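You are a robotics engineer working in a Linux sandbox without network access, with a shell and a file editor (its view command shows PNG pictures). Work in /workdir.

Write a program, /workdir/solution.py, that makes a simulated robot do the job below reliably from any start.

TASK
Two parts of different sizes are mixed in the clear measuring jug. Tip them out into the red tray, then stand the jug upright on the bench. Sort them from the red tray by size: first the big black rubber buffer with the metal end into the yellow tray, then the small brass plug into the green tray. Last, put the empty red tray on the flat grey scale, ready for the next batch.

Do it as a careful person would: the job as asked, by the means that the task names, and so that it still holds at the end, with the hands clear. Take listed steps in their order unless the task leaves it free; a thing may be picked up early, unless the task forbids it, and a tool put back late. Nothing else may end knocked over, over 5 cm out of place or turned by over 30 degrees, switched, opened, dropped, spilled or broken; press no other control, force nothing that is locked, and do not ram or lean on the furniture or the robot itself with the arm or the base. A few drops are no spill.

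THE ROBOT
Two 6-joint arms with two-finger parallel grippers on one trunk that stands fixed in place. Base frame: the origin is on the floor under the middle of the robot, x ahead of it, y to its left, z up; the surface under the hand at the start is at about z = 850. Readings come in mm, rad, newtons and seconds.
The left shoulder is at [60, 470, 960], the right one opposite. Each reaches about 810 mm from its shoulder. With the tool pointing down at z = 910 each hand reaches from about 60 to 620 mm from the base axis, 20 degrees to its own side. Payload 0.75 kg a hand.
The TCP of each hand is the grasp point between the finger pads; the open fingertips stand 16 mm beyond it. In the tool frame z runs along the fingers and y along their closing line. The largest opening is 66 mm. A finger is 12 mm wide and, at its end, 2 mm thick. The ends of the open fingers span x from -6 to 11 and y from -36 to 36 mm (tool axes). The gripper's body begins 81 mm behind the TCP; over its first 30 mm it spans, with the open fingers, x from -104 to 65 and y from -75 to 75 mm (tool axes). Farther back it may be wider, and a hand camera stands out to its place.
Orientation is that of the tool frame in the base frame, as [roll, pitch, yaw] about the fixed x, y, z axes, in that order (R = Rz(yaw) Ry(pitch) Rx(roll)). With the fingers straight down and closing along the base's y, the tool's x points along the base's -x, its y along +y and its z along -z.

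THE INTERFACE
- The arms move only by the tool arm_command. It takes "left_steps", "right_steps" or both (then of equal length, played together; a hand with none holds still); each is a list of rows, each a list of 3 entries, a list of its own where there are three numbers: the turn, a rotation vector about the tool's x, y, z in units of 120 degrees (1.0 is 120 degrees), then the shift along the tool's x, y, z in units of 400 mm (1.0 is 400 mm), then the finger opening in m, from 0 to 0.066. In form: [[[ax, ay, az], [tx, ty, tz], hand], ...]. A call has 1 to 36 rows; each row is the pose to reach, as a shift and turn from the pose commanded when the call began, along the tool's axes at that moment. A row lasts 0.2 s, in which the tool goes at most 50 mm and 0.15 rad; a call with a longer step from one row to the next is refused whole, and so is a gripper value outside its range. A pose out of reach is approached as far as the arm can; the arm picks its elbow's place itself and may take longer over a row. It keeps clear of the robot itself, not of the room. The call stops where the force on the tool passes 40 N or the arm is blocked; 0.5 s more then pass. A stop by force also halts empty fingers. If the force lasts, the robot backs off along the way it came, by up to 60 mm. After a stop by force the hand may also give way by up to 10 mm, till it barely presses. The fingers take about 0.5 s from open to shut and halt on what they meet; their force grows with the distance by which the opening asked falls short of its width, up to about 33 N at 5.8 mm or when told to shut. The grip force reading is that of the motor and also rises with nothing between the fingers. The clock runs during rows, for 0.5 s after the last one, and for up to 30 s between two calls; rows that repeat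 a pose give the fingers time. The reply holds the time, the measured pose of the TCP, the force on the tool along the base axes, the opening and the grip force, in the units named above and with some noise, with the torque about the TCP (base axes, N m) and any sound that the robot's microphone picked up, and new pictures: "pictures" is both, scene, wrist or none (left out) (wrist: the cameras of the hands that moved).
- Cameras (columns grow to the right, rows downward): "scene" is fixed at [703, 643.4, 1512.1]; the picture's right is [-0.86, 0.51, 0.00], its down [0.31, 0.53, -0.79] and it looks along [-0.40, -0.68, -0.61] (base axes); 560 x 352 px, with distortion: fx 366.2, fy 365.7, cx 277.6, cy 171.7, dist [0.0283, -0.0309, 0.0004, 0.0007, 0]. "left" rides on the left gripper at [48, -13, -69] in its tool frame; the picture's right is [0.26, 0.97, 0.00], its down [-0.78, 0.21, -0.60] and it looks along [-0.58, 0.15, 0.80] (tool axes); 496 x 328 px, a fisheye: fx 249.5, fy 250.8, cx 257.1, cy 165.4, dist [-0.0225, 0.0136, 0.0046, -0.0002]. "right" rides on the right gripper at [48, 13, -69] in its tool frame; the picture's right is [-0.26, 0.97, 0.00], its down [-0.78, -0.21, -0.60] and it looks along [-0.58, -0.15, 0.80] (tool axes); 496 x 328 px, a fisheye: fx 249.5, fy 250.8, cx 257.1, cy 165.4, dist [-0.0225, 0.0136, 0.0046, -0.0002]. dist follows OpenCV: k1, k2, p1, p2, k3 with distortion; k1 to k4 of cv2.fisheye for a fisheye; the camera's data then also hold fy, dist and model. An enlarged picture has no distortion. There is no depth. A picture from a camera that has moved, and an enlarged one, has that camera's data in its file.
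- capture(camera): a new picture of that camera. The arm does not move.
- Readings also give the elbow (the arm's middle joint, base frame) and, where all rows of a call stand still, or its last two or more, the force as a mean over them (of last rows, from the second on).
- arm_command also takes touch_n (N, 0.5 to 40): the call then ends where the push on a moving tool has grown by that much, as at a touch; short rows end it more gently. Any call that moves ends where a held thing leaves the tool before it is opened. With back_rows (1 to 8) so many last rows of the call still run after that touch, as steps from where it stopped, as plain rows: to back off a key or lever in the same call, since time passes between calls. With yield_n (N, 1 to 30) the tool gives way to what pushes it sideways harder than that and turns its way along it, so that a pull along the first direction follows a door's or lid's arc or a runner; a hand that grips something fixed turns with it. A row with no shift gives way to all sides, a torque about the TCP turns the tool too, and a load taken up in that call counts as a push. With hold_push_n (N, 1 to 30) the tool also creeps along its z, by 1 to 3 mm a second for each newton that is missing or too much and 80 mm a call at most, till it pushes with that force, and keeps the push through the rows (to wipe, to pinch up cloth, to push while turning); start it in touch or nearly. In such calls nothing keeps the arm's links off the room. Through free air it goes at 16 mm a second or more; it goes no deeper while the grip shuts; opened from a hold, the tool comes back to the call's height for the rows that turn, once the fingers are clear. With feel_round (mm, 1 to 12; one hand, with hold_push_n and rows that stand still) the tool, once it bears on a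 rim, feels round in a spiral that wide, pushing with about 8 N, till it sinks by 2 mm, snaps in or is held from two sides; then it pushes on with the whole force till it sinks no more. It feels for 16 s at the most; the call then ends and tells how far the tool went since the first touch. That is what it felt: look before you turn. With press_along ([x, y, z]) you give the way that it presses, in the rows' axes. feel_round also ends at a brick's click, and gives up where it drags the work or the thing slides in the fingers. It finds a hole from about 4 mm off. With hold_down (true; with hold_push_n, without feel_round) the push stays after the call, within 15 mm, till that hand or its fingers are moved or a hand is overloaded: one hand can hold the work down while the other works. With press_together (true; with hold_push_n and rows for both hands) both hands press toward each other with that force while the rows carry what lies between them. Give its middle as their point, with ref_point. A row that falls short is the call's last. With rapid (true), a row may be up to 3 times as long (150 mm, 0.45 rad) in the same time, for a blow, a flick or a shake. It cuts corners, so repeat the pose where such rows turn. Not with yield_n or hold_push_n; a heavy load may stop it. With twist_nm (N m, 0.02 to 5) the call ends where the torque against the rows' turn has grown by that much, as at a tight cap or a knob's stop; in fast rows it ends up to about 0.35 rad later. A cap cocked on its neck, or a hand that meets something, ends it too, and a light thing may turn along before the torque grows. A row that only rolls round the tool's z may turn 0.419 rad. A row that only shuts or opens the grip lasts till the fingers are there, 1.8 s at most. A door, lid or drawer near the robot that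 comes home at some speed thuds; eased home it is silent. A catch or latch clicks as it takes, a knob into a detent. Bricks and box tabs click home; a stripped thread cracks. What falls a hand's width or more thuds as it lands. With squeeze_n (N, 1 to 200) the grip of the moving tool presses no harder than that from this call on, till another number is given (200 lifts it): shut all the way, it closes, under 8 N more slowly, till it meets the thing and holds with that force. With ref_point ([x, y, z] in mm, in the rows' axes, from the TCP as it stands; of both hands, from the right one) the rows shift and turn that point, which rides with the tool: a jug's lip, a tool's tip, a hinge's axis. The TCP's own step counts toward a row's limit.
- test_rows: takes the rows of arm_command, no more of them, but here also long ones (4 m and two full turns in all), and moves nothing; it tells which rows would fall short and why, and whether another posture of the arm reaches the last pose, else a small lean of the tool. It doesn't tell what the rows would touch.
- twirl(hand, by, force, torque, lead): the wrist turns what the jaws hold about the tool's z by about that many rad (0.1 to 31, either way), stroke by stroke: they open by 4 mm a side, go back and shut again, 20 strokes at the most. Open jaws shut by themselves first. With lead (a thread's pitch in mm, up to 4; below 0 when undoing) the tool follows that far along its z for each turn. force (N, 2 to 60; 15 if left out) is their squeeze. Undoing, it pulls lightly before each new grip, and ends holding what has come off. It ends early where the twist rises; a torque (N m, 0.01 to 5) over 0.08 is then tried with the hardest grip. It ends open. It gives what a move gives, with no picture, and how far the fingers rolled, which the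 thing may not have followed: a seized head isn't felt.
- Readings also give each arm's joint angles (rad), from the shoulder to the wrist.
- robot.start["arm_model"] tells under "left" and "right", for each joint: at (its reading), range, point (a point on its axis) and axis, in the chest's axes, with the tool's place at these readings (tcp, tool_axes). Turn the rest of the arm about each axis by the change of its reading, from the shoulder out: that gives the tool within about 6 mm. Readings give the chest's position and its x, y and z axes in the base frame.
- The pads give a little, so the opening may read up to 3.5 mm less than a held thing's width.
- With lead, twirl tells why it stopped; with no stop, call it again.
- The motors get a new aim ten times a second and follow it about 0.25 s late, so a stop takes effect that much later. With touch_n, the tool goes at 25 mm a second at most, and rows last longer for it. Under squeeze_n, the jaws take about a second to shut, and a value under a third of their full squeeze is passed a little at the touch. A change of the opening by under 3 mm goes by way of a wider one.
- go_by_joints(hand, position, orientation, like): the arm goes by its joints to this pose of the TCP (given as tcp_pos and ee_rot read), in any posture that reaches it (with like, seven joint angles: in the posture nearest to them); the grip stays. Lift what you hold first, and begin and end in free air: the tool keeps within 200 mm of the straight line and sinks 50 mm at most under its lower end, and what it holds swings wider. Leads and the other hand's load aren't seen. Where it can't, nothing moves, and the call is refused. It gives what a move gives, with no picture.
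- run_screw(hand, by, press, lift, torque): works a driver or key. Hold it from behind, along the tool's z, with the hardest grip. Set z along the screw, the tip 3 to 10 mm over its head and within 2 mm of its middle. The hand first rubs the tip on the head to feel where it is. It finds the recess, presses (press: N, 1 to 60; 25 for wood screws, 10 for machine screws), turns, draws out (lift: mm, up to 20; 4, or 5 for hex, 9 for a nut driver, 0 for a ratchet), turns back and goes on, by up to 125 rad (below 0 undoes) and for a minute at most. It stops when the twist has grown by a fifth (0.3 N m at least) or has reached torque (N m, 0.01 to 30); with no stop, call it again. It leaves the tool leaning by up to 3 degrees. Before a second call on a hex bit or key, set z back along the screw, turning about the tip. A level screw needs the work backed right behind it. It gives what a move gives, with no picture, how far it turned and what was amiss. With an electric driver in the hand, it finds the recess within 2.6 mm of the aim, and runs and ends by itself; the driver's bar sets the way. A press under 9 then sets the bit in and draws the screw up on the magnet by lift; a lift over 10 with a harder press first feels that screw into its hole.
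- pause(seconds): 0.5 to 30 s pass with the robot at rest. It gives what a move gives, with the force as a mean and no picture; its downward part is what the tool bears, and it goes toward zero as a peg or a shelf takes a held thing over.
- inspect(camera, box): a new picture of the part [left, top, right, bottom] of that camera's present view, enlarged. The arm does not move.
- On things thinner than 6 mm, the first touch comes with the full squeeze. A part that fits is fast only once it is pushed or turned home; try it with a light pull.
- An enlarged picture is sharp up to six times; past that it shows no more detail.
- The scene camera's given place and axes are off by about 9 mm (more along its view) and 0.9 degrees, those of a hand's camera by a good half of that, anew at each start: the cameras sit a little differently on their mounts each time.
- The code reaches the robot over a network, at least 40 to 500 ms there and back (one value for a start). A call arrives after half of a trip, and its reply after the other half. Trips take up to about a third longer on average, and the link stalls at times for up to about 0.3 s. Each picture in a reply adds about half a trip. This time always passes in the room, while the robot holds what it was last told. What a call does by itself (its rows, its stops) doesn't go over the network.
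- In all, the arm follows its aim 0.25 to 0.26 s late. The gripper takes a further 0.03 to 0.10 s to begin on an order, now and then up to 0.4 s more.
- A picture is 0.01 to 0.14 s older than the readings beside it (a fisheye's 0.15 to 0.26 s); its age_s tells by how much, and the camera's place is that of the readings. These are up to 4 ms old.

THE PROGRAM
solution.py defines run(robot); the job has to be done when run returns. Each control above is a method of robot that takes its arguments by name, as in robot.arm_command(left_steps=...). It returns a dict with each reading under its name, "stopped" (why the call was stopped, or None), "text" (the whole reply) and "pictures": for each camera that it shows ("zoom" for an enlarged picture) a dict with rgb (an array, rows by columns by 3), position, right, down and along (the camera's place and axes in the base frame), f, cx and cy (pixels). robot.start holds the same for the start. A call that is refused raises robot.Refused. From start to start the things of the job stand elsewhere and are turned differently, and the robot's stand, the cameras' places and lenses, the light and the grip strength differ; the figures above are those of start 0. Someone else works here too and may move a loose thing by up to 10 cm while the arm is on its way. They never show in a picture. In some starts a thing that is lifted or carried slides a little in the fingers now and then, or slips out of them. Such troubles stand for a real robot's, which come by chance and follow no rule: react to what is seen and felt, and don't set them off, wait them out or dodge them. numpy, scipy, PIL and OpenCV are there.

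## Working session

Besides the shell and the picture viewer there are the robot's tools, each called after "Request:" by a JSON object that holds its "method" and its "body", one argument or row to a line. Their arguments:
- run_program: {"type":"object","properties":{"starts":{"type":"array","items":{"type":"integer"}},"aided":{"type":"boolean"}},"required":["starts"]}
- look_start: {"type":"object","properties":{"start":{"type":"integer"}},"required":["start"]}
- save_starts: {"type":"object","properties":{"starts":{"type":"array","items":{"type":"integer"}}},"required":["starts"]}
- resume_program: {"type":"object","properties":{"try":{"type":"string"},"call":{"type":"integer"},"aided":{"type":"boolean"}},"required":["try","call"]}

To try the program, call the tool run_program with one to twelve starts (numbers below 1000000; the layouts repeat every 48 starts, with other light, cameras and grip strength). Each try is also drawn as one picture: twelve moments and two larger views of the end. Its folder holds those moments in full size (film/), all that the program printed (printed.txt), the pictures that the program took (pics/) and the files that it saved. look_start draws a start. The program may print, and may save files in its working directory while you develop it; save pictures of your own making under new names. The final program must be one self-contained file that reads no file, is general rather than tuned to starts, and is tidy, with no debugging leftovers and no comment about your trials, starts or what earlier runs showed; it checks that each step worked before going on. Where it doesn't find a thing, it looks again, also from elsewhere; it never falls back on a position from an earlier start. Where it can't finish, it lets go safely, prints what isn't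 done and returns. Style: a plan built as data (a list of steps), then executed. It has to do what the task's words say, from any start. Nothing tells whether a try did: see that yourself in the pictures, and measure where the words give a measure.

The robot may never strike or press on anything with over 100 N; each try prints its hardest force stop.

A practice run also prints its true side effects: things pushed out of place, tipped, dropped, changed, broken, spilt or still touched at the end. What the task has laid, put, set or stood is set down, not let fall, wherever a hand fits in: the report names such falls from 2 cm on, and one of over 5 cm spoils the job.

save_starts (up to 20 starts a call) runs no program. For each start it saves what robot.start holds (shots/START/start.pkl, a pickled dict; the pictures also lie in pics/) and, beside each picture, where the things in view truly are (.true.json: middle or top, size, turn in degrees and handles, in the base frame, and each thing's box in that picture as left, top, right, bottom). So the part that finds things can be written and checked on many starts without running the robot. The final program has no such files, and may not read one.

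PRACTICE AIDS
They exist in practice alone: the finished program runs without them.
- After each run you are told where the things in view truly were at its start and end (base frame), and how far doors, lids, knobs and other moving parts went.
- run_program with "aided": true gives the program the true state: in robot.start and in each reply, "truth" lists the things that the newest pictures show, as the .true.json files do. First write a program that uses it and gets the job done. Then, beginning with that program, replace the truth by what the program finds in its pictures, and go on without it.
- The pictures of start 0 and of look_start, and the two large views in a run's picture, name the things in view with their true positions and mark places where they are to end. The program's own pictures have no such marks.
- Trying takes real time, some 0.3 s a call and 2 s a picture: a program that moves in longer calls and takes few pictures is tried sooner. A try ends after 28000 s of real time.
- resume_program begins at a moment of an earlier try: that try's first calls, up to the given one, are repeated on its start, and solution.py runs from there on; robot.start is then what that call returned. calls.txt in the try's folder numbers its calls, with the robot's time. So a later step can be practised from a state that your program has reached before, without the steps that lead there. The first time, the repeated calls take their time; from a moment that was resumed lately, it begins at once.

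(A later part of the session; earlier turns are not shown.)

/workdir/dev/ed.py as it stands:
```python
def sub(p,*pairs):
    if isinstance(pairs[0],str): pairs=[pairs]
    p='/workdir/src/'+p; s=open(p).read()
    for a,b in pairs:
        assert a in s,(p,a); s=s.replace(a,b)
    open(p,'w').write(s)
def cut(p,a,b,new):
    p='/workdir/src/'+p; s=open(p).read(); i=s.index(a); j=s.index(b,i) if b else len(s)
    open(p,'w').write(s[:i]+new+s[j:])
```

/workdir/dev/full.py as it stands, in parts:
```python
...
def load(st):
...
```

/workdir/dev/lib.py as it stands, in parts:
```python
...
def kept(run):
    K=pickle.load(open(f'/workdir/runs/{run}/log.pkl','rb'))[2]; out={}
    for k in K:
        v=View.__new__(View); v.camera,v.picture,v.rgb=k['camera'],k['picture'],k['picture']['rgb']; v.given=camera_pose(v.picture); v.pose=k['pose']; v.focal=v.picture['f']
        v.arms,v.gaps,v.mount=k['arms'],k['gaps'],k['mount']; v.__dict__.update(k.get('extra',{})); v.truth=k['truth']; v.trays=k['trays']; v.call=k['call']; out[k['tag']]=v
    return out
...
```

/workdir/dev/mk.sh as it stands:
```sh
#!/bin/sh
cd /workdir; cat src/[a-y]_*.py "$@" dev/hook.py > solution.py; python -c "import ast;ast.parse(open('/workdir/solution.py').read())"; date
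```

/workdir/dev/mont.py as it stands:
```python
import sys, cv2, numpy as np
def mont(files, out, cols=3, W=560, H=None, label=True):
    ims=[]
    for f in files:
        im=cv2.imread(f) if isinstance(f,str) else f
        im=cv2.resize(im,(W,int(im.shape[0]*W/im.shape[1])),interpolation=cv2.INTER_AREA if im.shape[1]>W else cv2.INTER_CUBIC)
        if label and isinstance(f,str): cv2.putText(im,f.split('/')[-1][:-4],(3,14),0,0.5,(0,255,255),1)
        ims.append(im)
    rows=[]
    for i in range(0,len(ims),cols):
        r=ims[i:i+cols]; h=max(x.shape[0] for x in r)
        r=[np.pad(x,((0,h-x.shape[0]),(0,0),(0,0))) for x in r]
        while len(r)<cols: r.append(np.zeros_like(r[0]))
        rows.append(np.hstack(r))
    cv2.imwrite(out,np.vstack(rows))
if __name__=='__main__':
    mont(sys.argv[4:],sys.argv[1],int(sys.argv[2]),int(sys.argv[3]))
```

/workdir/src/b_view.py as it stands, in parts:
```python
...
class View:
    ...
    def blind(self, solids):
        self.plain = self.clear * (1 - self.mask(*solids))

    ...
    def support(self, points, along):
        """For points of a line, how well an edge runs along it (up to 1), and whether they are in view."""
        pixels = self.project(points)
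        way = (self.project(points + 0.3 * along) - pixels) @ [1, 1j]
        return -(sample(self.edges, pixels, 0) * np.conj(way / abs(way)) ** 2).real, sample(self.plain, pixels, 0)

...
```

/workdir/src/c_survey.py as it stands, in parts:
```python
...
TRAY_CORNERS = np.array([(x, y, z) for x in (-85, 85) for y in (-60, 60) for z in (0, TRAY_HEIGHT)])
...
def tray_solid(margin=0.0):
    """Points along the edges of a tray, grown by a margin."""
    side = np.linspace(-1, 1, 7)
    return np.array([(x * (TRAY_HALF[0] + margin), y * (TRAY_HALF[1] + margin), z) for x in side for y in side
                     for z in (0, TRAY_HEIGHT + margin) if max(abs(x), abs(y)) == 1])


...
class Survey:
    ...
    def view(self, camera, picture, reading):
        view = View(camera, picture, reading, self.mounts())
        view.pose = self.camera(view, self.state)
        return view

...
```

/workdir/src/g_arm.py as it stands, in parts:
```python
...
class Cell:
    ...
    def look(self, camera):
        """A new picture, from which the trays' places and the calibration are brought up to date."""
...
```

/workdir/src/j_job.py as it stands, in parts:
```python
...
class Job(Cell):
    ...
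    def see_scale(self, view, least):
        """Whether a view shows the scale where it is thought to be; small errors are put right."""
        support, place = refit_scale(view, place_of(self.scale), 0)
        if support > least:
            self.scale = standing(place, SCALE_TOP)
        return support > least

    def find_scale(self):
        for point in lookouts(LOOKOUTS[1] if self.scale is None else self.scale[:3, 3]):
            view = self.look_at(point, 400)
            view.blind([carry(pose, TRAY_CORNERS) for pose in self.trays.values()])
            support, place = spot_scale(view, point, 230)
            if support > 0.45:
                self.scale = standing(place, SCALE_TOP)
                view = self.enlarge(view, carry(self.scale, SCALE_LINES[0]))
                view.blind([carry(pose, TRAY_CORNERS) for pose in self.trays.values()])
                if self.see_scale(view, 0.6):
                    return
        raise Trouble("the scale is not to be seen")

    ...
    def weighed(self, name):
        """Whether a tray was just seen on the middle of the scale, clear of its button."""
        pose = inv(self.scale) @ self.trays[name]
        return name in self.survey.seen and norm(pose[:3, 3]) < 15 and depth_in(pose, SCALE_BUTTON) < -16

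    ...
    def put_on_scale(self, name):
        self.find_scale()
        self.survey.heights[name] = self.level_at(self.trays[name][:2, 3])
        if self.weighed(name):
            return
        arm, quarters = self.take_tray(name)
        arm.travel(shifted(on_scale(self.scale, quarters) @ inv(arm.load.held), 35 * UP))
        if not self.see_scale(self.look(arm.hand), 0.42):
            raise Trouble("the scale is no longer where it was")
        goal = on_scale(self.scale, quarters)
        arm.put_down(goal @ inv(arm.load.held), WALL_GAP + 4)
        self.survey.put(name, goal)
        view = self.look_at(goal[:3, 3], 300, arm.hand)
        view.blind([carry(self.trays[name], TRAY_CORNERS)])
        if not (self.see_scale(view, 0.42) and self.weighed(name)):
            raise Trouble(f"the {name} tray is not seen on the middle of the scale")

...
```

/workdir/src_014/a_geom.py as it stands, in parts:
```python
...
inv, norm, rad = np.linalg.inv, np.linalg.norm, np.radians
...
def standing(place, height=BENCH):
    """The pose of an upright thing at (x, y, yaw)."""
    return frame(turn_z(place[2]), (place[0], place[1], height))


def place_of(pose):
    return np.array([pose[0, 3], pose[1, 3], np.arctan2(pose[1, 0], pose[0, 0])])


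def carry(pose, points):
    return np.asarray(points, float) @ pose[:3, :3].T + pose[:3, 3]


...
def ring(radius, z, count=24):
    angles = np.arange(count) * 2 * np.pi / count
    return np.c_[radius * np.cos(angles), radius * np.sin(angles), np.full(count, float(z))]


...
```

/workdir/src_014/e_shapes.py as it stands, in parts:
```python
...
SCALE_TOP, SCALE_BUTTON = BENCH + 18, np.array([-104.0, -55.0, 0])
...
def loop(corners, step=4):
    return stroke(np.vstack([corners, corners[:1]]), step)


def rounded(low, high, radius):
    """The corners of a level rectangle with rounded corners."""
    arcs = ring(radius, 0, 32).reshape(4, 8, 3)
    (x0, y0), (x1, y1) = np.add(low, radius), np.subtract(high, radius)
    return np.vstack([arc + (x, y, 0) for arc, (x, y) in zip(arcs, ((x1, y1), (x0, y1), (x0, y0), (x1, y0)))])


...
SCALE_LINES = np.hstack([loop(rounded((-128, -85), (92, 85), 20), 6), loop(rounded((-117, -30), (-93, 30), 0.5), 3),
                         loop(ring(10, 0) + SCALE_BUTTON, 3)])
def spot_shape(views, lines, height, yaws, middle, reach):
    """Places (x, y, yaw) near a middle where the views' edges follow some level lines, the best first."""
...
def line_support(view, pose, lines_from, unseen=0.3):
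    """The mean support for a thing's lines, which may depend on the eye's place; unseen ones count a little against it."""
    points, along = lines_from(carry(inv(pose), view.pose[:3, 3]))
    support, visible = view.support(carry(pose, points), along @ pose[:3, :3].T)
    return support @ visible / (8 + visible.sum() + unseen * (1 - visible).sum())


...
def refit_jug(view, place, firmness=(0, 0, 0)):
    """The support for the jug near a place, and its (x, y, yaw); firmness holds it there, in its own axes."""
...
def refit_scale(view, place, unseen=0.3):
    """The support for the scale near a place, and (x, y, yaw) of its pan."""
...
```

```bash
cd /workdir/dev; python dg.py 016; cat dg.py; sed -n '/empty_jug/,/bring plug green/p' ../runs/016_start38/notes.txt | grep -v "look scene" | cut -c1-150 | sed -n 8,70p
```

```text
start29 jug .64 .50 .61 | gap 6.0 38.0 27.1 1.9 | buff .84@90 .84@91 .82@90 .89@88 .57@94 .17@26 | plug .86@102 .79@98 .75@101 .77@101 .89@100 .83@97 .69@95 .88@99 .82@96 | grasp l8.1/54/40 l7.0/54/40 r3.9/32/30 r2.6/32/30 r3.5/33/31 r2.7/33/31 | scale .86 .80 .61 | cpu 183
      [98] FAIL the right fingers came down on something
start33 jug .71 .53 .59 | gap 6.1 38.3 22.2 2.2 | buff .83@91 .82@90 .84@90 .87@90 .82@92 | plug .71@96 .69@95 .79@91 .79@95 .83@101 .82@98 | grasp l8.3/54/40 l7.1/54/40 l4.8/28/24 l3.3/28/24 | scale .88 .79 .63 | cpu 141
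start34 jug .69 .49 .53 | gap 6.4 37.9 28.1 2.3 | buff .86@91 .85@91 .82@90 .79@90 .82@90 .34@98 | plug .70@115 .74@143 .77@111 .82@141 .87@140 .87@180 | grasp l8.8/54/40 l7.7/54/40 r7.6/45/31 r6.5/45/31 | scale .86 .77 .65 | cpu 161
start35 jug .70 .47 .51 | gap 5.5 49.1 29.5 2.0 | buff .83@97 .86@95 .85@90 .87@90 .86@90 .08@9 | plug .82@103 .76@100 .78@103 .75@101 .84@100 .73@95 | grasp l8.0/64/50 l6.9/64/50 r8.0/44/30 r6.9/44/30 | scale .90 .64 .49 | cpu 159
start36 jug .66 .36 .52 | gap 7.9 38.0 30.4 2.2 | buff .87@89 .86@92 .84@91 .85@88 .88@90 | plug .73@93 .72@101 .75@91 .77@94 .86@92 .75@95 | grasp r8.7/54/40 r7.6/54/40 r8.4/45/31 r7.2/45/31 | scale .86 .70 .59 | cpu 143
start37 jug .67 .45 .45 | gap 8.6 7.0 30.2 2.1 | buff .85@91 .25@47 .78@91 .77@83 .90@90 .80@90 | plug .73@100 .76@97 .77@99 .76@99 .83@99 .83@90 | grasp r6.4/17/8 r5.3/17/8 r8.3/45/31 r7.2/45/31 | scale .92 .73 .69 | cpu 149
start38 jug .71 .48 .60 | gap 5.2 5.8 49.0 30.0 2.0 | buff .81@90 .83@90 .84@89 .81@90 .88@89 .82@91 .82@90 .70@90 .85@90 | plug .92@9 .78@20 .87@178 .92@10 .84@178 .86@179 .85@179 | grasp r5.4/22/8 r5.5/22/8 l7.0/64/50 l5.8/64/50 r8.7/45/31 r7.5/45/31 | scale .90 .81 .59 | cpu 185
start39 jug .69 .49 .56 | gap 6.4 38.6 29.4 2.2 | buff .79@90 .80@92 .85@90 .88@90 .84@88 | plug .77@94 .74@97 .79@94 .71@95 .81@96 .79@100 | grasp l8.5/54/40 l7.4/54/40 r8.3/44/30 r7.2/44/30 | scale .90 .66 .64 | cpu 143
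"""dg.py NNN: digest of the notes of a batch"""
import sys,glob,re
for d in sorted(glob.glob(f'/workdir/runs/{sys.argv[1]}_start*')):
    try: L=open(d+'/notes.txt').read().split('\n')
    except OSError: print(d,'no notes'); continue
    out={}
    def add(k,v): out.setdefault(k,[]).append(v)
    for l in L:
        m=re.match(r'\[(\d+)\] (\S+) ?(.*)',l)
        if not m:
            if l.strip(): add('!',l.strip()[:100])
            continue
        c,k,r=m.groups()
        if k in('refit_jug','fit_jug'): add('jug',r.split()[0][1:])
        elif k=='refit_scale': add('scale',r.split()[0][1:])
        elif k=='fit_part': add(r.split()[0][:4],r.split()[-1].replace('0.','.')+'@'+re.search(r'tilt(\d+)',r).group(1))
        elif k=='plan_grasp': add('grasp','None' if 'None' in r else '%s%s/%s/%s'%(r.split()[2][0],r.split()[1][1:4],r.split()[-2][:-3],r.split()[-1][:-4]))
        elif k=='close_in': add('gap',r.split()[-1][:-1])
        elif k in('FAILED','STOPPED','SOUND'): add('!',f'[{c}] {k[:4]} {r[:70]}')
        elif k=='look' and 'MOVED' in r: add('!',f'[{c}] moved '+re.search(r'\{.*\}',r).group(0))
        elif k=='cpu': add('cpu',r[:-3])
    print(d.split('/')[-1][4:],' | '.join(k+' '+' '.join(v) for k,v in out.items() if k!='!'))
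    for x in out.get('!',[]): print('     ',x)
[15] refit_jug 0.48 [317.6 185.8   1.6]
[20] follow left touch err [ 0.9 -2.7  3.6]
[21] close_in left err [ 3.3  4.2 -1.1] gap 5.20
[43] follow left touch err [ 1.7 -0.3  3.2]
[46] put_down left <[335.8 239.7 939.3] tilt120 yaw2>
[48] look left gry  red [335.1 -85.2  -0.9]
[48] refit_jug 0.60 [333.4 335.1   1.6]
[52] look right gr  red [341.  -81.8  -0.3]
[53] fit_part buffer 1 <[380.7 -56.1 874. ] tilt90 yaw-141> 0.81
[55] look right gr  red [341.  -81.5  -0.3]
[56] fit_part plug 1 <[350.8 -69.9 872.6] tilt9 yaw32> 0.92
[56] == bring buffer red
[56] == bring plug red
[56] == bring buffer yellow
[59] look left ry  red [339.5 -80.7  -0.4]
[60] fit_part buffer 1 <[378.2 -55.  874.1] tilt90 yaw13> 0.83
[62] look left gr  red [339.2 -80.6  -0.4]
[63] fit_part buffer 2 <[377.7 -55.1 874.3] tilt89 yaw3> 0.84
[63] fit_part plug 2 <[345.6 -71.7 874.5] tilt20 yaw29> 0.78
[63] plan_grasp buffer (5.49 right <[387.9 -68.8 878.7] tilt164 yaw-53> 22.00 8.00)
[66] look right r  red [340.3 -80.1  -0.3]
[67] fit_part buffer 1 <[380.2 -56.3 874. ] tilt90 yaw40> 0.81
[67] plan_grasp buffer (5.50 right <[390.3 -70.1 878.1] tilt162 yaw-49> 22.00 8.00)
[73] follow right touch err [-1.7 -1.7 -2. ]
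[74] close_in right err [-0.3  1.9  2.8] gap 5.80
[77] look right gr  red [340.4 -80.5   0. ]
[80] follow right touch err [ 0.5 -0.1 -0.5]
[83] put_down right <[384.3 -96.2 875.3] tilt158 yaw-94>
[84] look right gry  red [339.3 -80.5   0.1]
[85] fit_part buffer 1 <[385.8 -78.6 874.2] tilt89 yaw-115> 0.88
[88] look left ry  red [339.  -79.7  -0.1]
[89] fit_part buffer 1 <[386.4 -77.  873.9] tilt91 yaw164> 0.82
[91] look left gr  red [338.6 -79.8  -0.2]
[92] fit_part buffer 2 <[385.9 -77.  874. ] tilt90 yaw11> 0.82
[92] fit_part plug 2 <[346.6 -70.1 869.5] tilt178 yaw31> 0.87
[92] plan_grasp buffer (7.00 left <[386.5 -77.2 878.6] tilt148 yaw171> 64.00 50.00)
[94] look left gy  red [338.5 -79.8  -0.1]
[95] fit_part buffer 1 <[386.6 -77.  874. ] tilt90 yaw11> 0.70
[95] plan_grasp buffer (5.87 left <[387.3 -77.2 878.6] tilt148 yaw171> 64.00 50.00)
[101] follow left touch err [-0.6  0.  -0.6]
[102] close_in left err [ 0.1 -1.9  1.3] gap 49.00
[105] look left y  red [338.3 -79.7  -0.1]
[108] follow left touch err [0.  2.1 0. ]
[111] put_down left <[501.6 146.8 878. ] tilt158 yaw144>
[112] look left y  red [338.1 -79.7  -0.1]
[113] fit_part buffer 1 <[491.  155.9 874. ] tilt90 yaw101> 0.85
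[113] == bring plug green
```

```bash
cd /workdir/dev; cat ../src/e_shapes.py | sed -n 9,132p; cat > t46.py <<'E'
from lib import *
import re,os
rng=np.random.default_rng(0)
T={'jug':[],'jug2':[],'scale':[],'scale2':[]}; F={k:[] for k in T}
for d in sorted(glob.glob('../runs/01[456]_*')):
    run=d[8:]; notes=open(d+'/notes.txt').read(); KK=pickle.load(open(d+'/log.pkl','rb'))[2]; V=kept(run); K={k['tag']:k for k in KK}
    if run=='014_start25': continue
    for kind in ('jug','scale'):
        for n,m in enumerate(re.findall(r'\[(\d+)\] refit_%s (\S+)'%kind,notes)):
            tag='w'+m[0]
            if tag not in V: continue
            v=V[tag]; k=K[tag]
            solids=[]
            if kind=='scale':
                solids=[carry(k['loads']['red'],tray_solid())] if 'red' in k['loads'] else [carry(k['trays']['red'],TRAY_CORNERS)]
            v.blind(solids)
            f=(lambda p:refit_jug(v,p,(3e-4,3e-3,5))) if kind=='jug' else (lambda p:refit_scale(v,p,0))
            p=place_of(k[kind]); key=kind+('2' if n>(kind=='scale') else '')
            T[key].append(f(p)[0])
            for _ in range(4):
                a=rng.uniform(0,6.28); r=rng.uniform(20,100); s,q=f(p+(r*np.cos(a),r*np.sin(a),0)); F[key].append((s,r,norm((q-p)[:2])))
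for k in T:
    print(k,'true',np.sort(T[k])[:8],np.median(T[k])); f=sorted([x for x in F[k] if x[2]>6],reverse=True); print('  false',[tuple(np.round(x,2).tolist()) for x in f[:6]],len(f))
E
python t46.py
```

```text
def stroke(corners, step):
    """Points and directions along a line through the corners."""
    corners = np.asarray(corners, float)
    lengths = np.r_[0, np.cumsum(norm(np.diff(corners, axis=0), axis=1))]
    marks = np.linspace(0, lengths[-1], round(lengths[-1] / step) + 1)
    ends = np.stack([np.interp(marks, lengths, column) for column in corners.T], axis=1)
    return np.stack([(ends[1:] + ends[:-1]) / 2, unit(np.diff(ends, axis=0))])


def loop(corners, step=4):
    return stroke(np.vstack([corners, corners[:1]]), step)


def rounded(low, high, radius):
    """The corners of a level rectangle with rounded corners."""
    arcs = ring(radius, 0, 32).reshape(4, 8, 3)
    (x0, y0), (x1, y1) = np.add(low, radius), np.subtract(high, radius)
    return np.vstack([arc + (x, y, 0) for arc, (x, y) in zip(arcs, ((x1, y1), (x0, y1), (x0, y0), (x1, y0)))])


JUG_RINGS = [loop(ring(40.5, 2, 48), 6), loop(ring(48.7, 2, 48), 8), loop(ring(59, 145, 48), 7)]
SCALE_LINES = np.hstack([loop(rounded((-128, -85), (92, 85), 20), 6), loop(rounded((-117, -30), (-93, 30), 0.5), 3),
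                         loop(ring(10, 0) + SCALE_BUTTON, 3)])


def spot_shape(views, lines, height, yaws, middle, reach):
    """Places (x, y, yaw) near a middle where the views' edges follow some level lines, the best first."""
    cell = 2.0
    half = int(max(norm(line[0][:, :2], axis=1).max() for line in lines) / cell) + 2
    corner, shape = middle[:2] - reach - half * cell, (int(2 * reach / cell) + 2 * half,) * 2
    fields = {}
    for z in {line[0][0, 2] for line in lines}:
        fields[z] = 0
        for view in views:
            density = view.focal / norm(np.r_[middle[:2], height] - view.pose[:3, 3])
            rgb, valid = (view.plan(image, corner, shape, cell, height + z)
                          for image in (blur(view.rgb, 0.4 * cell * density), view.clear))
            fields[z] = fields[z] + edge_field(rgb, valid)
    scores = np.zeros((len(yaws), *shape), np.float32)
    for score, yaw in zip(scores, yaws):
        for line in lines:
            points, along = line @ turn_z(yaw).T
            kernel, field = np.zeros((2 * half + 1,) * 2, np.complex64), fields[points[0, 2]]
            np.add.at(kernel, tuple((points[:, :2] / cell + half).round().astype(int).T), -(along @ [1j, 1, 0]) ** 2)
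            score += sum(cv2.filter2D(part(field), -1, part(kernel), borderType=cv2.BORDER_CONSTANT)
                         for part in (np.real, np.imag))
    best = scores.max(0)
    grid = np.stack(np.mgrid[:shape[0], :shape[1]], axis=-1) * cell + corner
    peaks = (best == cv2.dilate(best, np.ones((15, 15), np.uint8))) & (norm(grid - middle[:2], axis=2) < reach)
    places = np.c_[grid[peaks], np.asarray(yaws)[scores.argmax(0)[peaks]]]
    return list(places[np.argsort(-best[peaks])])


def line_support(view, pose, lines_from, unseen=0.3):
    """The mean support for a thing's lines, which may depend on the eye's place; unseen ones count a little against it."""
    points, along = lines_from(carry(inv(pose), view.pose[:3, 3]))
    support, visible = view.support(carry(pose, points), along @ pose[:3, :3].T)
    return support @ visible / (8 + visible.sum() + unseen * (1 - visible).sum())


def body_lines(eye):
    """The jug's rings and its flanks as seen from an eye, all in the jug's frame."""
    lines, bearing = list(JUG_RINGS), np.arctan2(eye[1], eye[0])
    cosine = (49.5 + eye[2] * 9.5 / 145) / norm(eye[:2])
    if cosine < 0.95:
        for flank in (turn_z(bearing + side * np.arccos(cosine))[:, 0] for side in (1, -1)):
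            lines.append(stroke([50 * flank + 8 * UP, 57.5 * flank + 125 * UP], 6))
    return np.hstack(lines)


def handle_lines(eye):
    """The outline of the jug's handle as seen from an eye, both in the jug's frame."""
    middle, along = stroke(HANDLE_PATH, 4)
    normal, wide = unit(np.cross(along, eye - middle)), np.array([0.0, 1.0, 0.0])
    thick, wide = 5.4 * np.cross(wide, along), 11.3 * wide
    across = unit(np.stack([(normal * thick).sum(1), normal @ wide], axis=1))
    edge = across[:, :1] * thick + across[:, 1:] * wide
    return np.stack([np.vstack([middle + edge, middle - edge]), np.vstack([along, along])])


def jug_lines(eye):
    return np.hstack([body_lines(eye), handle_lines(eye)])


def refit_jug(view, place, firmness=(0, 0, 0)):
    """The support for the jug near a place, and its (x, y, yaw); firmness holds it there, in its own axes."""
    def support(change):
        pose = standing(place) @ standing(change, 0)
        return line_support(view, pose, jug_lines) - np.dot(firmness, np.square(change))

    grid = sorted(NEARBY, key=support)
    best, change = max((climb(support, at, (1.5, 1.5, 0.03), 1) for at in grid[-3:]), key=lambda fit: fit[0])
    return best, place_of(standing(place) @ standing(change, 0))


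def fit_jug(view, place):
    """The support for the jug near a place, whichever way its handle points, and its (x, y, yaw)."""
    grid = sorted(place + NEARBY, key=lambda at: line_support(view, standing(at), body_lines))
    _, place = climb(lambda at: line_support(view, standing(at), body_lines), grid[-1], (1.5, 1.5, 0), 1)
    turned = [np.r_[place[:2], yaw] for yaw in rad(np.arange(0, 360, 1.5))]
    return refit_jug(view, max(turned, key=lambda at: line_support(view, standing(at), handle_lines)))


def spot_jug(view, middle, reach):
    """The support for the likeliest jug within reach of a middle, and its (x, y, yaw)."""
    places = spot_shape([view], JUG_RINGS, BENCH, [0.0], middle, reach)[:4]
    return max([(0.0, None)] + [fit_jug(view, place) for place in places], key=lambda fit: fit[0])


def refit_scale(view, place, unseen=0.3):
    """The support for the scale near a place, and (x, y, yaw) of its pan."""
    def support(at):
        return line_support(view, standing(at, SCALE_TOP), lambda eye: SCALE_LINES, unseen)

    grid = sorted(place + NEARBY, key=support)
    return max((climb(support, at, (2, 2, 0.03), 2) for at in grid[-2:]), key=lambda fit: fit[0])


def spot_scale(view, middle, reach):
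    """The support for the likeliest scale within reach of a middle, and (x, y, yaw) of its pan."""
    places = spot_shape([view], [SCALE_LINES], SCALE_TOP, rad(np.arange(0, 360, 4)), middle, reach)[:4]
    return max([(0.0, None)] + [refit_scale(view, place) for place in places], key=lambda fit: fit[0])
jug true [0.36 0.4  0.43 0.45 0.45 0.46 0.47 0.48] 0.49164202563307335
  false [(0.25, 27.11, 27.07), (0.23, 27.51, 25.73), (0.22, 33.26, 30.9), (0.15, 85.24, 83.74), (0.13, 40.95, 37.09), (0.12, 33.08, 31.66)] 84
jug2 true [0.45 0.51 0.52 0.52 0.53 0.55 0.56 0.56] 0.5840279877017328
  false [(0.25, 30.19, 27.15), (0.24, 22.27, 20.11), (0.24, 34.79, 34.42), (0.19, 20.22, 14.12), (0.18, 42.55, 42.33), (0.17, 48.47, 45.54)] 84
scale true [0.64 0.66 0.66 0.7  0.71 0.71 0.71 0.72] 0.7296641535577147
  false [(0.62, 79.86, 81.2), (0.61, 58.76, 47.67), (0.57, 78.07, 72.97), (0.57, 50.27, 47.66), (0.56, 97.92, 94.86), (0.55, 66.55, 72.06)] 80
scale2 true [0.49 0.58 0.59 0.59 0.59 0.61 0.61 0.63] 0.6347820357195678
  false [(0.51, 98.47, 99.4), (0.48, 57.8, 53.47), (0.45, 72.21, 71.51), (0.44, 35.29, 23.87), (0.43, 33.36, 34.04), (0.42, 64.98, 62.7)] 79
```

```bash
cd /workdir/dev; cat > t47.py <<'E'
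from lib import *
import re,os
rng=np.random.default_rng(0)
for d in sorted(glob.glob('../runs/01[456]_*')):
    run=d[8:]; notes=open(d+'/notes.txt').read(); KK=pickle.load(open(d+'/log.pkl','rb'))[2]; V=kept(run); K={k['tag']:k for k in KK}; s=run
    for n,m in enumerate(re.findall(r'\[(\d+)\] refit_scale (\S+)',notes)):
        tag='w'+m[0]
        if tag not in V: continue
        v=V[tag]; k=K[tag]
        v.blind([carry(k['loads']['red'],tray_solid())] if 'red' in k['loads'] else [carry(k['trays']['red'],TRAY_CORNERS)])
        p=place_of(k['scale']); own=refit_scale(v,p)
        P=spot_shape([v],[SCALE_LINES],SCALE_TOP,p[2]+rad(np.arange(-30,31,4)),p,120)[:5]
        R=[refit_scale(v,q) for q in P]
        found=[i for i,r in enumerate(R) if norm((r[1]-own[1])[:2])<8]
        s+=' | own %.2f rank %s other %.2f'%(own[0],found[:1],max([r[0] for r in R if norm((r[1]-own[1])[:2])>=8],default=0))
    print(s)
E
python t47.py
```

```text
014_start16 | own 0.47 rank [0] other 0.29 | own 0.51 rank [1] other 0.33
014_start18 | own 0.39 rank [3] other 0.24 | own 0.67 rank [0] other 0.38
014_start20 | own 0.52 rank [] other 0.36 | own 0.53 rank [1] other 0.55
014_start23 | own 0.43 rank [0] other 0.20 | own 0.56 rank [0] other 0.36
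014_start24 | own 0.40 rank [4] other 0.30 | own 0.54 rank [2] other 0.53
014_start25
015_start25 | own 0.51 rank [0] other 0.28 | own 0.65 rank [0] other 0.37
015_start26 | own 0.41 rank [] other 0.40 | own 0.51 rank [1] other 0.37
015_start27 | own 0.51 rank [] other 0.35 | own 0.53 rank [1] other 0.57
015_start28 | own 0.40 rank [2] other 0.25 | own 0.55 rank [0] other 0.31
015_start29
015_start30 | own 0.43 rank [3] other 0.42 | own 0.54 rank [0] other 0.39
015_start32 | own 0.51 rank [0] other 0.38 | own 0.57 rank [1] other 0.31
015_start42 | own 0.36 rank [] other 0.26 | own 0.54 rank [1] other 0.32
016_start29 | own 0.51 rank [1] other 0.34 | own 0.52 rank [0] other 0.33
016_start33 | own 0.62 rank [0] other 0.22 | own 0.57 rank [0] other 0.26
016_start34 | own 0.47 rank [3] other 0.28 | own 0.55 rank [0] other 0.34
016_start35 | own 0.38 rank [3] other 0.22 | own 0.46 rank [] other 0.42
016_start36 | own 0.41 rank [4] other 0.38 | own 0.49 rank [0] other 0.31
016_start37 | own 0.42 rank [0] other 0.33 | own 0.59 rank [0] other 0.38
016_start38 | own 0.57 rank [1] other 0.39 | own 0.50 rank [1] other 0.44
016_start39 | own 0.38 rank [2] other 0.40 | own 0.57 rank [0] other 0.40
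```

```bash
cd /workdir/dev; cat > t48.py <<'E'
from lib import *
import re,os
rng=np.random.default_rng(0)
FACE=np.hstack([loop(rounded((-117, -30), (-93, 30), 0.5), 3),loop(ring(10, 0) + SCALE_BUTTON, 3)])
ims=[]
for d in sorted(glob.glob('../runs/01[456]_*')):
    run=d[8:]; notes=open(d+'/notes.txt').read(); KK=pickle.load(open(d+'/log.pkl','rb'))[2]; V=kept(run); K={k['tag']:k for k in KK}; s=run
    for n,m in enumerate(re.findall(r'\[(\d+)\] refit_scale (\S+)',notes)):
        tag='w'+m[0]
        if tag not in V: continue
        v=V[tag]; k=K[tag]
        v.blind([carry(k['loads']['red'],tray_solid())] if 'red' in k['loads'] else [carry(k['trays']['red'],TRAY_CORNERS)])
        p=place_of(k['scale']); own=refit_scale(v,p,0)
        def face(q):
            P=standing(q,SCALE_TOP); su,vi=v.support(carry(P,FACE[0]),FACE[1]@P[:3,:3].T); return su@vi/(8+vi.sum()),vi.mean()
        f=[]
        for _ in range(8):
            a=rng.uniform(0,6.28); r=rng.uniform(20,100); su,q=refit_scale(v,p+(r*np.cos(a),r*np.sin(a),0),0)
            if norm((q-p)[:2])>8 and su>0.42: f.append('%.2f/%.2f/%.1f'%(su,*face(q)))
        s+=' | %.2f face %.2f vis %.1f F%s'%(own[0],*face(own[1]),f)
    print(s)
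E
python t48.py
```

```text
014_start16 | 0.78 face 0.73 vis 0.6 F['0.58/0.49/0.6', '0.57/0.47/0.5'] | 0.61 face 0.56 vis 0.8 F['0.51/0.00/0.0']
014_start18 | 0.73 face 0.69 vis 0.5 F[] | 0.75 face 0.74 vis 1.0 F['0.45/0.32/0.7']
014_start20 | 0.81 face 0.77 vis 0.7 F['0.66/0.56/0.6', '0.60/0.48/0.2'] | 0.58 face 0.64 vis 0.9 F[]
014_start23 | 0.72 face 0.74 vis 0.6 F[] | 0.67 face 0.63 vis 0.7 F['0.47/0.30/0.4', '0.46/0.30/0.4']
014_start24 | 0.71 face 0.72 vis 0.5 F[] | 0.63 face 0.72 vis 0.9 F['0.62/0.00/0.0', '0.45/0.00/0.0']
014_start25
015_start25 | 0.75 face 0.79 vis 0.8 F['0.62/0.00/0.0'] | 0.72 face 0.76 vis 1.0 F['0.43/0.34/0.7']
015_start26 | 0.71 face 0.71 vis 0.6 F['0.58/0.00/0.0', '0.58/0.00/0.0', '0.54/0.50/0.6'] | 0.63 face 0.65 vis 0.6 F[]
015_start27 | 0.77 face 0.80 vis 0.7 F['0.54/0.44/0.2', '0.61/0.50/0.6'] | 0.59 face 0.78 vis 1.0 F[]
015_start28 | 0.71 face 0.69 vis 0.5 F['0.50/0.38/0.3'] | 0.64 face 0.57 vis 0.8 F['0.53/0.00/0.0']
015_start29
015_start30 | 0.66 face 0.68 vis 0.7 F['0.61/0.52/0.7'] | 0.66 face 0.70 vis 0.7 F[]
015_start32 | 0.75 face 0.78 vis 0.8 F[] | 0.68 face 0.60 vis 0.6 F['0.44/-0.03/0.4']
015_start42 | 0.72 face 0.67 vis 0.4 F['0.45/0.61/0.5'] | 0.69 face 0.58 vis 0.5 F[]
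016_start29 | 0.80 face 0.76 vis 0.7 F['0.54/0.44/0.6'] | 0.61 face 0.54 vis 0.8 F['0.45/0.00/0.0', '0.52/0.00/0.0']
016_start33 | 0.79 face 0.78 vis 1.0 F['0.47/0.39/0.9'] | 0.63 face 0.64 vis 1.0 F[]
016_start34 | 0.77 face 0.73 vis 0.6 F['0.48/0.40/0.6', '0.43/0.69/0.6'] | 0.65 face 0.53 vis 0.7 F['0.46/0.23/0.8', '0.43/0.21/0.5', '0.43/0.00/0.0']
016_start35 | 0.64 face 0.73 vis 0.6 F['0.50/0.65/0.6', '0.48/0.63/0.6', '0.45/0.64/0.4', '0.47/0.66/0.4'] | 0.49 face 0.62 vis 0.7 F['0.50/0.00/0.0']
016_start36 | 0.70 face 0.70 vis 0.5 F[] | 0.59 face 0.61 vis 0.8 F[]
016_start37 | 0.73 face 0.70 vis 0.5 F['0.56/0.49/0.5', '0.58/0.48/0.5', '0.44/0.35/0.5'] | 0.69 face 0.74 vis 0.8 F[]
016_start38 | 0.81 face 0.79 vis 0.8 F['0.49/0.41/0.8'] | 0.59 face 0.66 vis 0.8 F[]
016_start39 | 0.66 face 0.70 vis 0.6 F['0.57/0.46/0.6', '0.43/0.41/0.5'] | 0.64 face 0.71 vis 1.0 F['0.48/0.32/1.0']
```

```bash
cd /workdir/dev; python - <<'E'
from ed import *
sub('e_shapes.py','''SCALE_LINES = np.hstack([loop(rounded((-128, -85), (92, 85), 20), 6), loop(rounded((-117, -30), (-93, 30), 0.5), 3),
                         loop(ring(10, 0) + SCALE_BUTTON, 3)])''','''SCALE_FACE = np.hstack([loop(rounded((-117, -30), (-93, 30), 0.5), 3), loop(ring(10, 0) + SCALE_BUTTON, 3)])
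SCALE_LINES = np.hstack([loop(rounded((-128, -85), (92, 85), 20), 6), SCALE_FACE])''')
cut('e_shapes.py','def spot_scale(',None,'''def face_support(view, scale):
    """The support for the display and the button of a scale at this pose, which show even when it is laden."""
    return line_support(view, scale, lambda eye: SCALE_FACE, 0)


def spot_scale(view, middle, reach):
    """The support for the likeliest scale within reach of a middle, and (x, y, yaw) of its pan."""
    places = spot_shape([view], [SCALE_LINES], SCALE_TOP, rad(np.arange(0, 360, 4)), middle, reach)[:6]
    fits = [refit_scale(view, place) for place in places]
    fits = [((support + face_support(view, standing(place, SCALE_TOP))) / 2, place) for support, place in fits]
    return max([(0.0, None)] + fits, key=lambda fit: fit[0])


''')
sub('j_job.py','''        if not (self.see_scale(view, 0.42) and self.weighed(name)):''','''        if not (self.see_scale(view, 0.35) and face_support(view, self.scale) > 0.42 and self.weighed(name)):''')
sub('j_job.py','if not self.see_scale(self.look(arm.hand), 0.42):','if not self.see_scale(self.look(arm.hand), 0.5):')
E
cat > t49.py <<'E'
from lib import *
import re,os
for d in sorted(glob.glob('../runs/01[456]_*')):
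    run=d[8:]; notes=open(d+'/notes.txt').read(); KK=pickle.load(open(d+'/log.pkl','rb'))[2]; V=kept(run); K={k['tag']:k for k in KK}; s=run
    M=re.findall(r'\[(\d+)\] spot_scale \((\S+)',notes)+re.findall(r'\[(\d+)\] refit_scale (\S+)',notes)[-1:]
    for m in M:
        tag='w'+m[0]; v=V[tag]; k=K[tag]; v.blind([carry(p,TRAY_CORNERS) for p in k['trays'].values()])
        su,p=spot_scale(v,np.array([400,-200,850.]),230)
        s+=' | was %s now %.2f err %.0f'%(m[1],su,norm(p[:2]-KK[-1]['scale'][:2,3]))
    print(s)
E
python t49.py
```

```text
014_start16 | was 0.79 now 0.70 err 2 | was 0.61 now 0.54 err 7
014_start18 | was 0.87 now 0.82 err 1 | was 0.75 now 0.71 err 2
014_start20 | was 0.74 now 0.74 err 4 | was 0.58 now 0.58 err 2
014_start23 | was 0.82 now 0.79 err 2 | was 0.67 now 0.60 err 3
014_start24 | was 0.72 now 0.65 err 2 | was 0.63 now 0.52 err 37
014_start25
015_start25 | was 0.81 now 0.78 err 5 | was 0.72 now 0.73 err 6
015_start26 | was 0.85 now 0.79 err 2 | was 0.63 now 0.51 err 7
015_start27 | was 0.70 now 0.73 err 3 | was 0.59 now 0.66 err 3
015_start28 | was 0.75 now 0.66 err 4 | was 0.64 now 0.56 err 0
015_start29
015_start30 | was 0.77 now 0.74 err 2 | was 0.66 now 0.49 err 165
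015_start32 | was 0.84 now 0.78 err 4 | was 0.68 now 0.49 err 196
015_start42 | was 0.70 now 0.64 err 1 | was 0.69 now 0.58 err 1
016_start29 | was 0.80 now 0.70 err 2 | was 0.61 now 0.53 err 2
016_start33 | was 0.83 now 0.79 err 2 | was 0.63 now 0.58 err 5
016_start34 | was 0.82 now 0.75 err 0 | was 0.65 now 0.54 err 1
016_start35 | was 0.80 now 0.77 err 1 | was 0.49 now 0.39 err 191
016_start36 | was 0.73 now 0.69 err 1 | was 0.59 now 0.55 err 0
016_start37 | was 0.77 now 0.74 err 2 | was 0.69 now 0.66 err 2
016_start38 | was 0.78 now 0.74 err 3 | was 0.59 now 0.48 err 166
016_start39 | was 0.74 now 0.66 err 0 | was 0.64 now 0.63 err 6
```

```bash
cd /workdir/dev; python - <<'E'
from ed import *
sub('e_shapes.py','0.4 * cell * density), view.clear))','0.4 * cell * density), view.plain))')
sub('j_job.py','if self.see_scale(view, 0.6):','if self.see_scale(view, 0.55) and face_support(view, self.scale) > 0.42:')
E
python t49.py | cut -c1-80; cat > t50.py <<'E'
from lib import *
import re,os
o=[]
for d in sorted(glob.glob('../runs/01[456]_*')):
    run=d[8:]; notes=open(d+'/notes.txt').read(); KK=pickle.load(open(d+'/log.pkl','rb'))[2]; V=kept(run); K={k['tag']:k for k in KK}; s=run
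    for m in re.findall(r'\[(\d+)\] refit_scale (\S+)',notes)[:1]:
        tag='z'+m[0]; v=V[tag]; k=K[tag]; v.blind([carry(p,TRAY_CORNERS) for p in k['trays'].values()])
        su,p=refit_scale(v,place_of(k['scale']),0); o.append(face_support(v,standing(p,SCALE_TOP)))
print(np.sort(o))
E
python t50.py
```

```text
014_start16 | was 0.79 now 0.70 err 2 | was 0.61 now 0.54 err 4
014_start18 | was 0.87 now 0.82 err 1 | was 0.75 now 0.71 err 2
014_start20 | was 0.74 now 0.74 err 4 | was 0.58 now 0.51 err 14
014_start23 | was 0.82 now 0.79 err 2 | was 0.67 now 0.58 err 5
014_start24 | was 0.72 now 0.65 err 2 | was 0.63 now 0.49 err 210
014_start25
015_start25 | was 0.81 now 0.78 err 5 | was 0.72 now 0.73 err 6
015_start26 | was 0.85 now 0.79 err 2 | was 0.63 now 0.41 err 230
015_start27 | was 0.70 now 0.73 err 3 | was 0.59 now 0.51 err 17
015_start28 | was 0.75 now 0.66 err 4 | was 0.64 now 0.56 err 0
015_start29
015_start30 | was 0.77 now 0.74 err 2 | was 0.66 now 0.36 err 170
015_start32 | was 0.84 now 0.78 err 4 | was 0.68 now 0.51 err 22
015_start42 | was 0.70 now 0.64 err 1 | was 0.69 now 0.48 err 22
016_start29 | was 0.80 now 0.70 err 2 | was 0.61 now 0.52 err 2
016_start33 | was 0.83 now 0.79 err 2 | was 0.63 now 0.60 err 2
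016_start34 | was 0.82 now 0.75 err 0 | was 0.65 now 0.54 err 18
016_start35 | was 0.80 now 0.77 err 1 | was 0.49 now 0.45 err 180
016_start36 | was 0.73 now 0.69 err 1 | was 0.59 now 0.50 err 164
016_start37 | was 0.77 now 0.74 err 2 | was 0.69 now 0.66 err 2
016_start38 | was 0.78 now 0.74 err 3 | was 0.59 now 0.48 err 166
016_start39 | was 0.74 now 0.66 err 0 | was 0.64 now 0.63 err 1
[0.59 0.65 0.68 0.7  0.71 0.71 0.71 0.72 0.72 0.73 0.74 0.75 0.76 0.77 0.78 0.79 0.79 0.8  0.82 0.82]
```

```bash
cd /workdir/dev; python - <<'E'
from ed import *
sub('e_shapes.py','0.4 * cell * density), view.plain))','0.4 * cell * density), view.clear))')
sub('e_shapes.py','''def spot_scale(view, middle, reach):
    """The support for the likeliest scale within reach of a middle, and (x, y, yaw) of its pan."""
    places = spot_shape([view], [SCALE_LINES], SCALE_TOP, rad(np.arange(0, 360, 4)), middle, reach)[:6]
    fits = [refit_scale(view, place) for place in places]
''','''def spot_scale(view, middle, reach, last=None):
    """The support for the likeliest scale within reach of a middle, or at its last pose, and (x, y, yaw) of its pan."""
    places = spot_shape([view], [SCALE_LINES], SCALE_TOP, rad(np.arange(0, 360, 4)), middle, reach)[:6]
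    fits = [refit_scale(view, place) for place in places + ([] if last is None else [place_of(last)])]
''')
sub('j_job.py','spot_scale(view, point, 230)','spot_scale(view, point, 230, self.scale)')
E
sh mk.sh
```

```text
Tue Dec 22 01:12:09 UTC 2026
```

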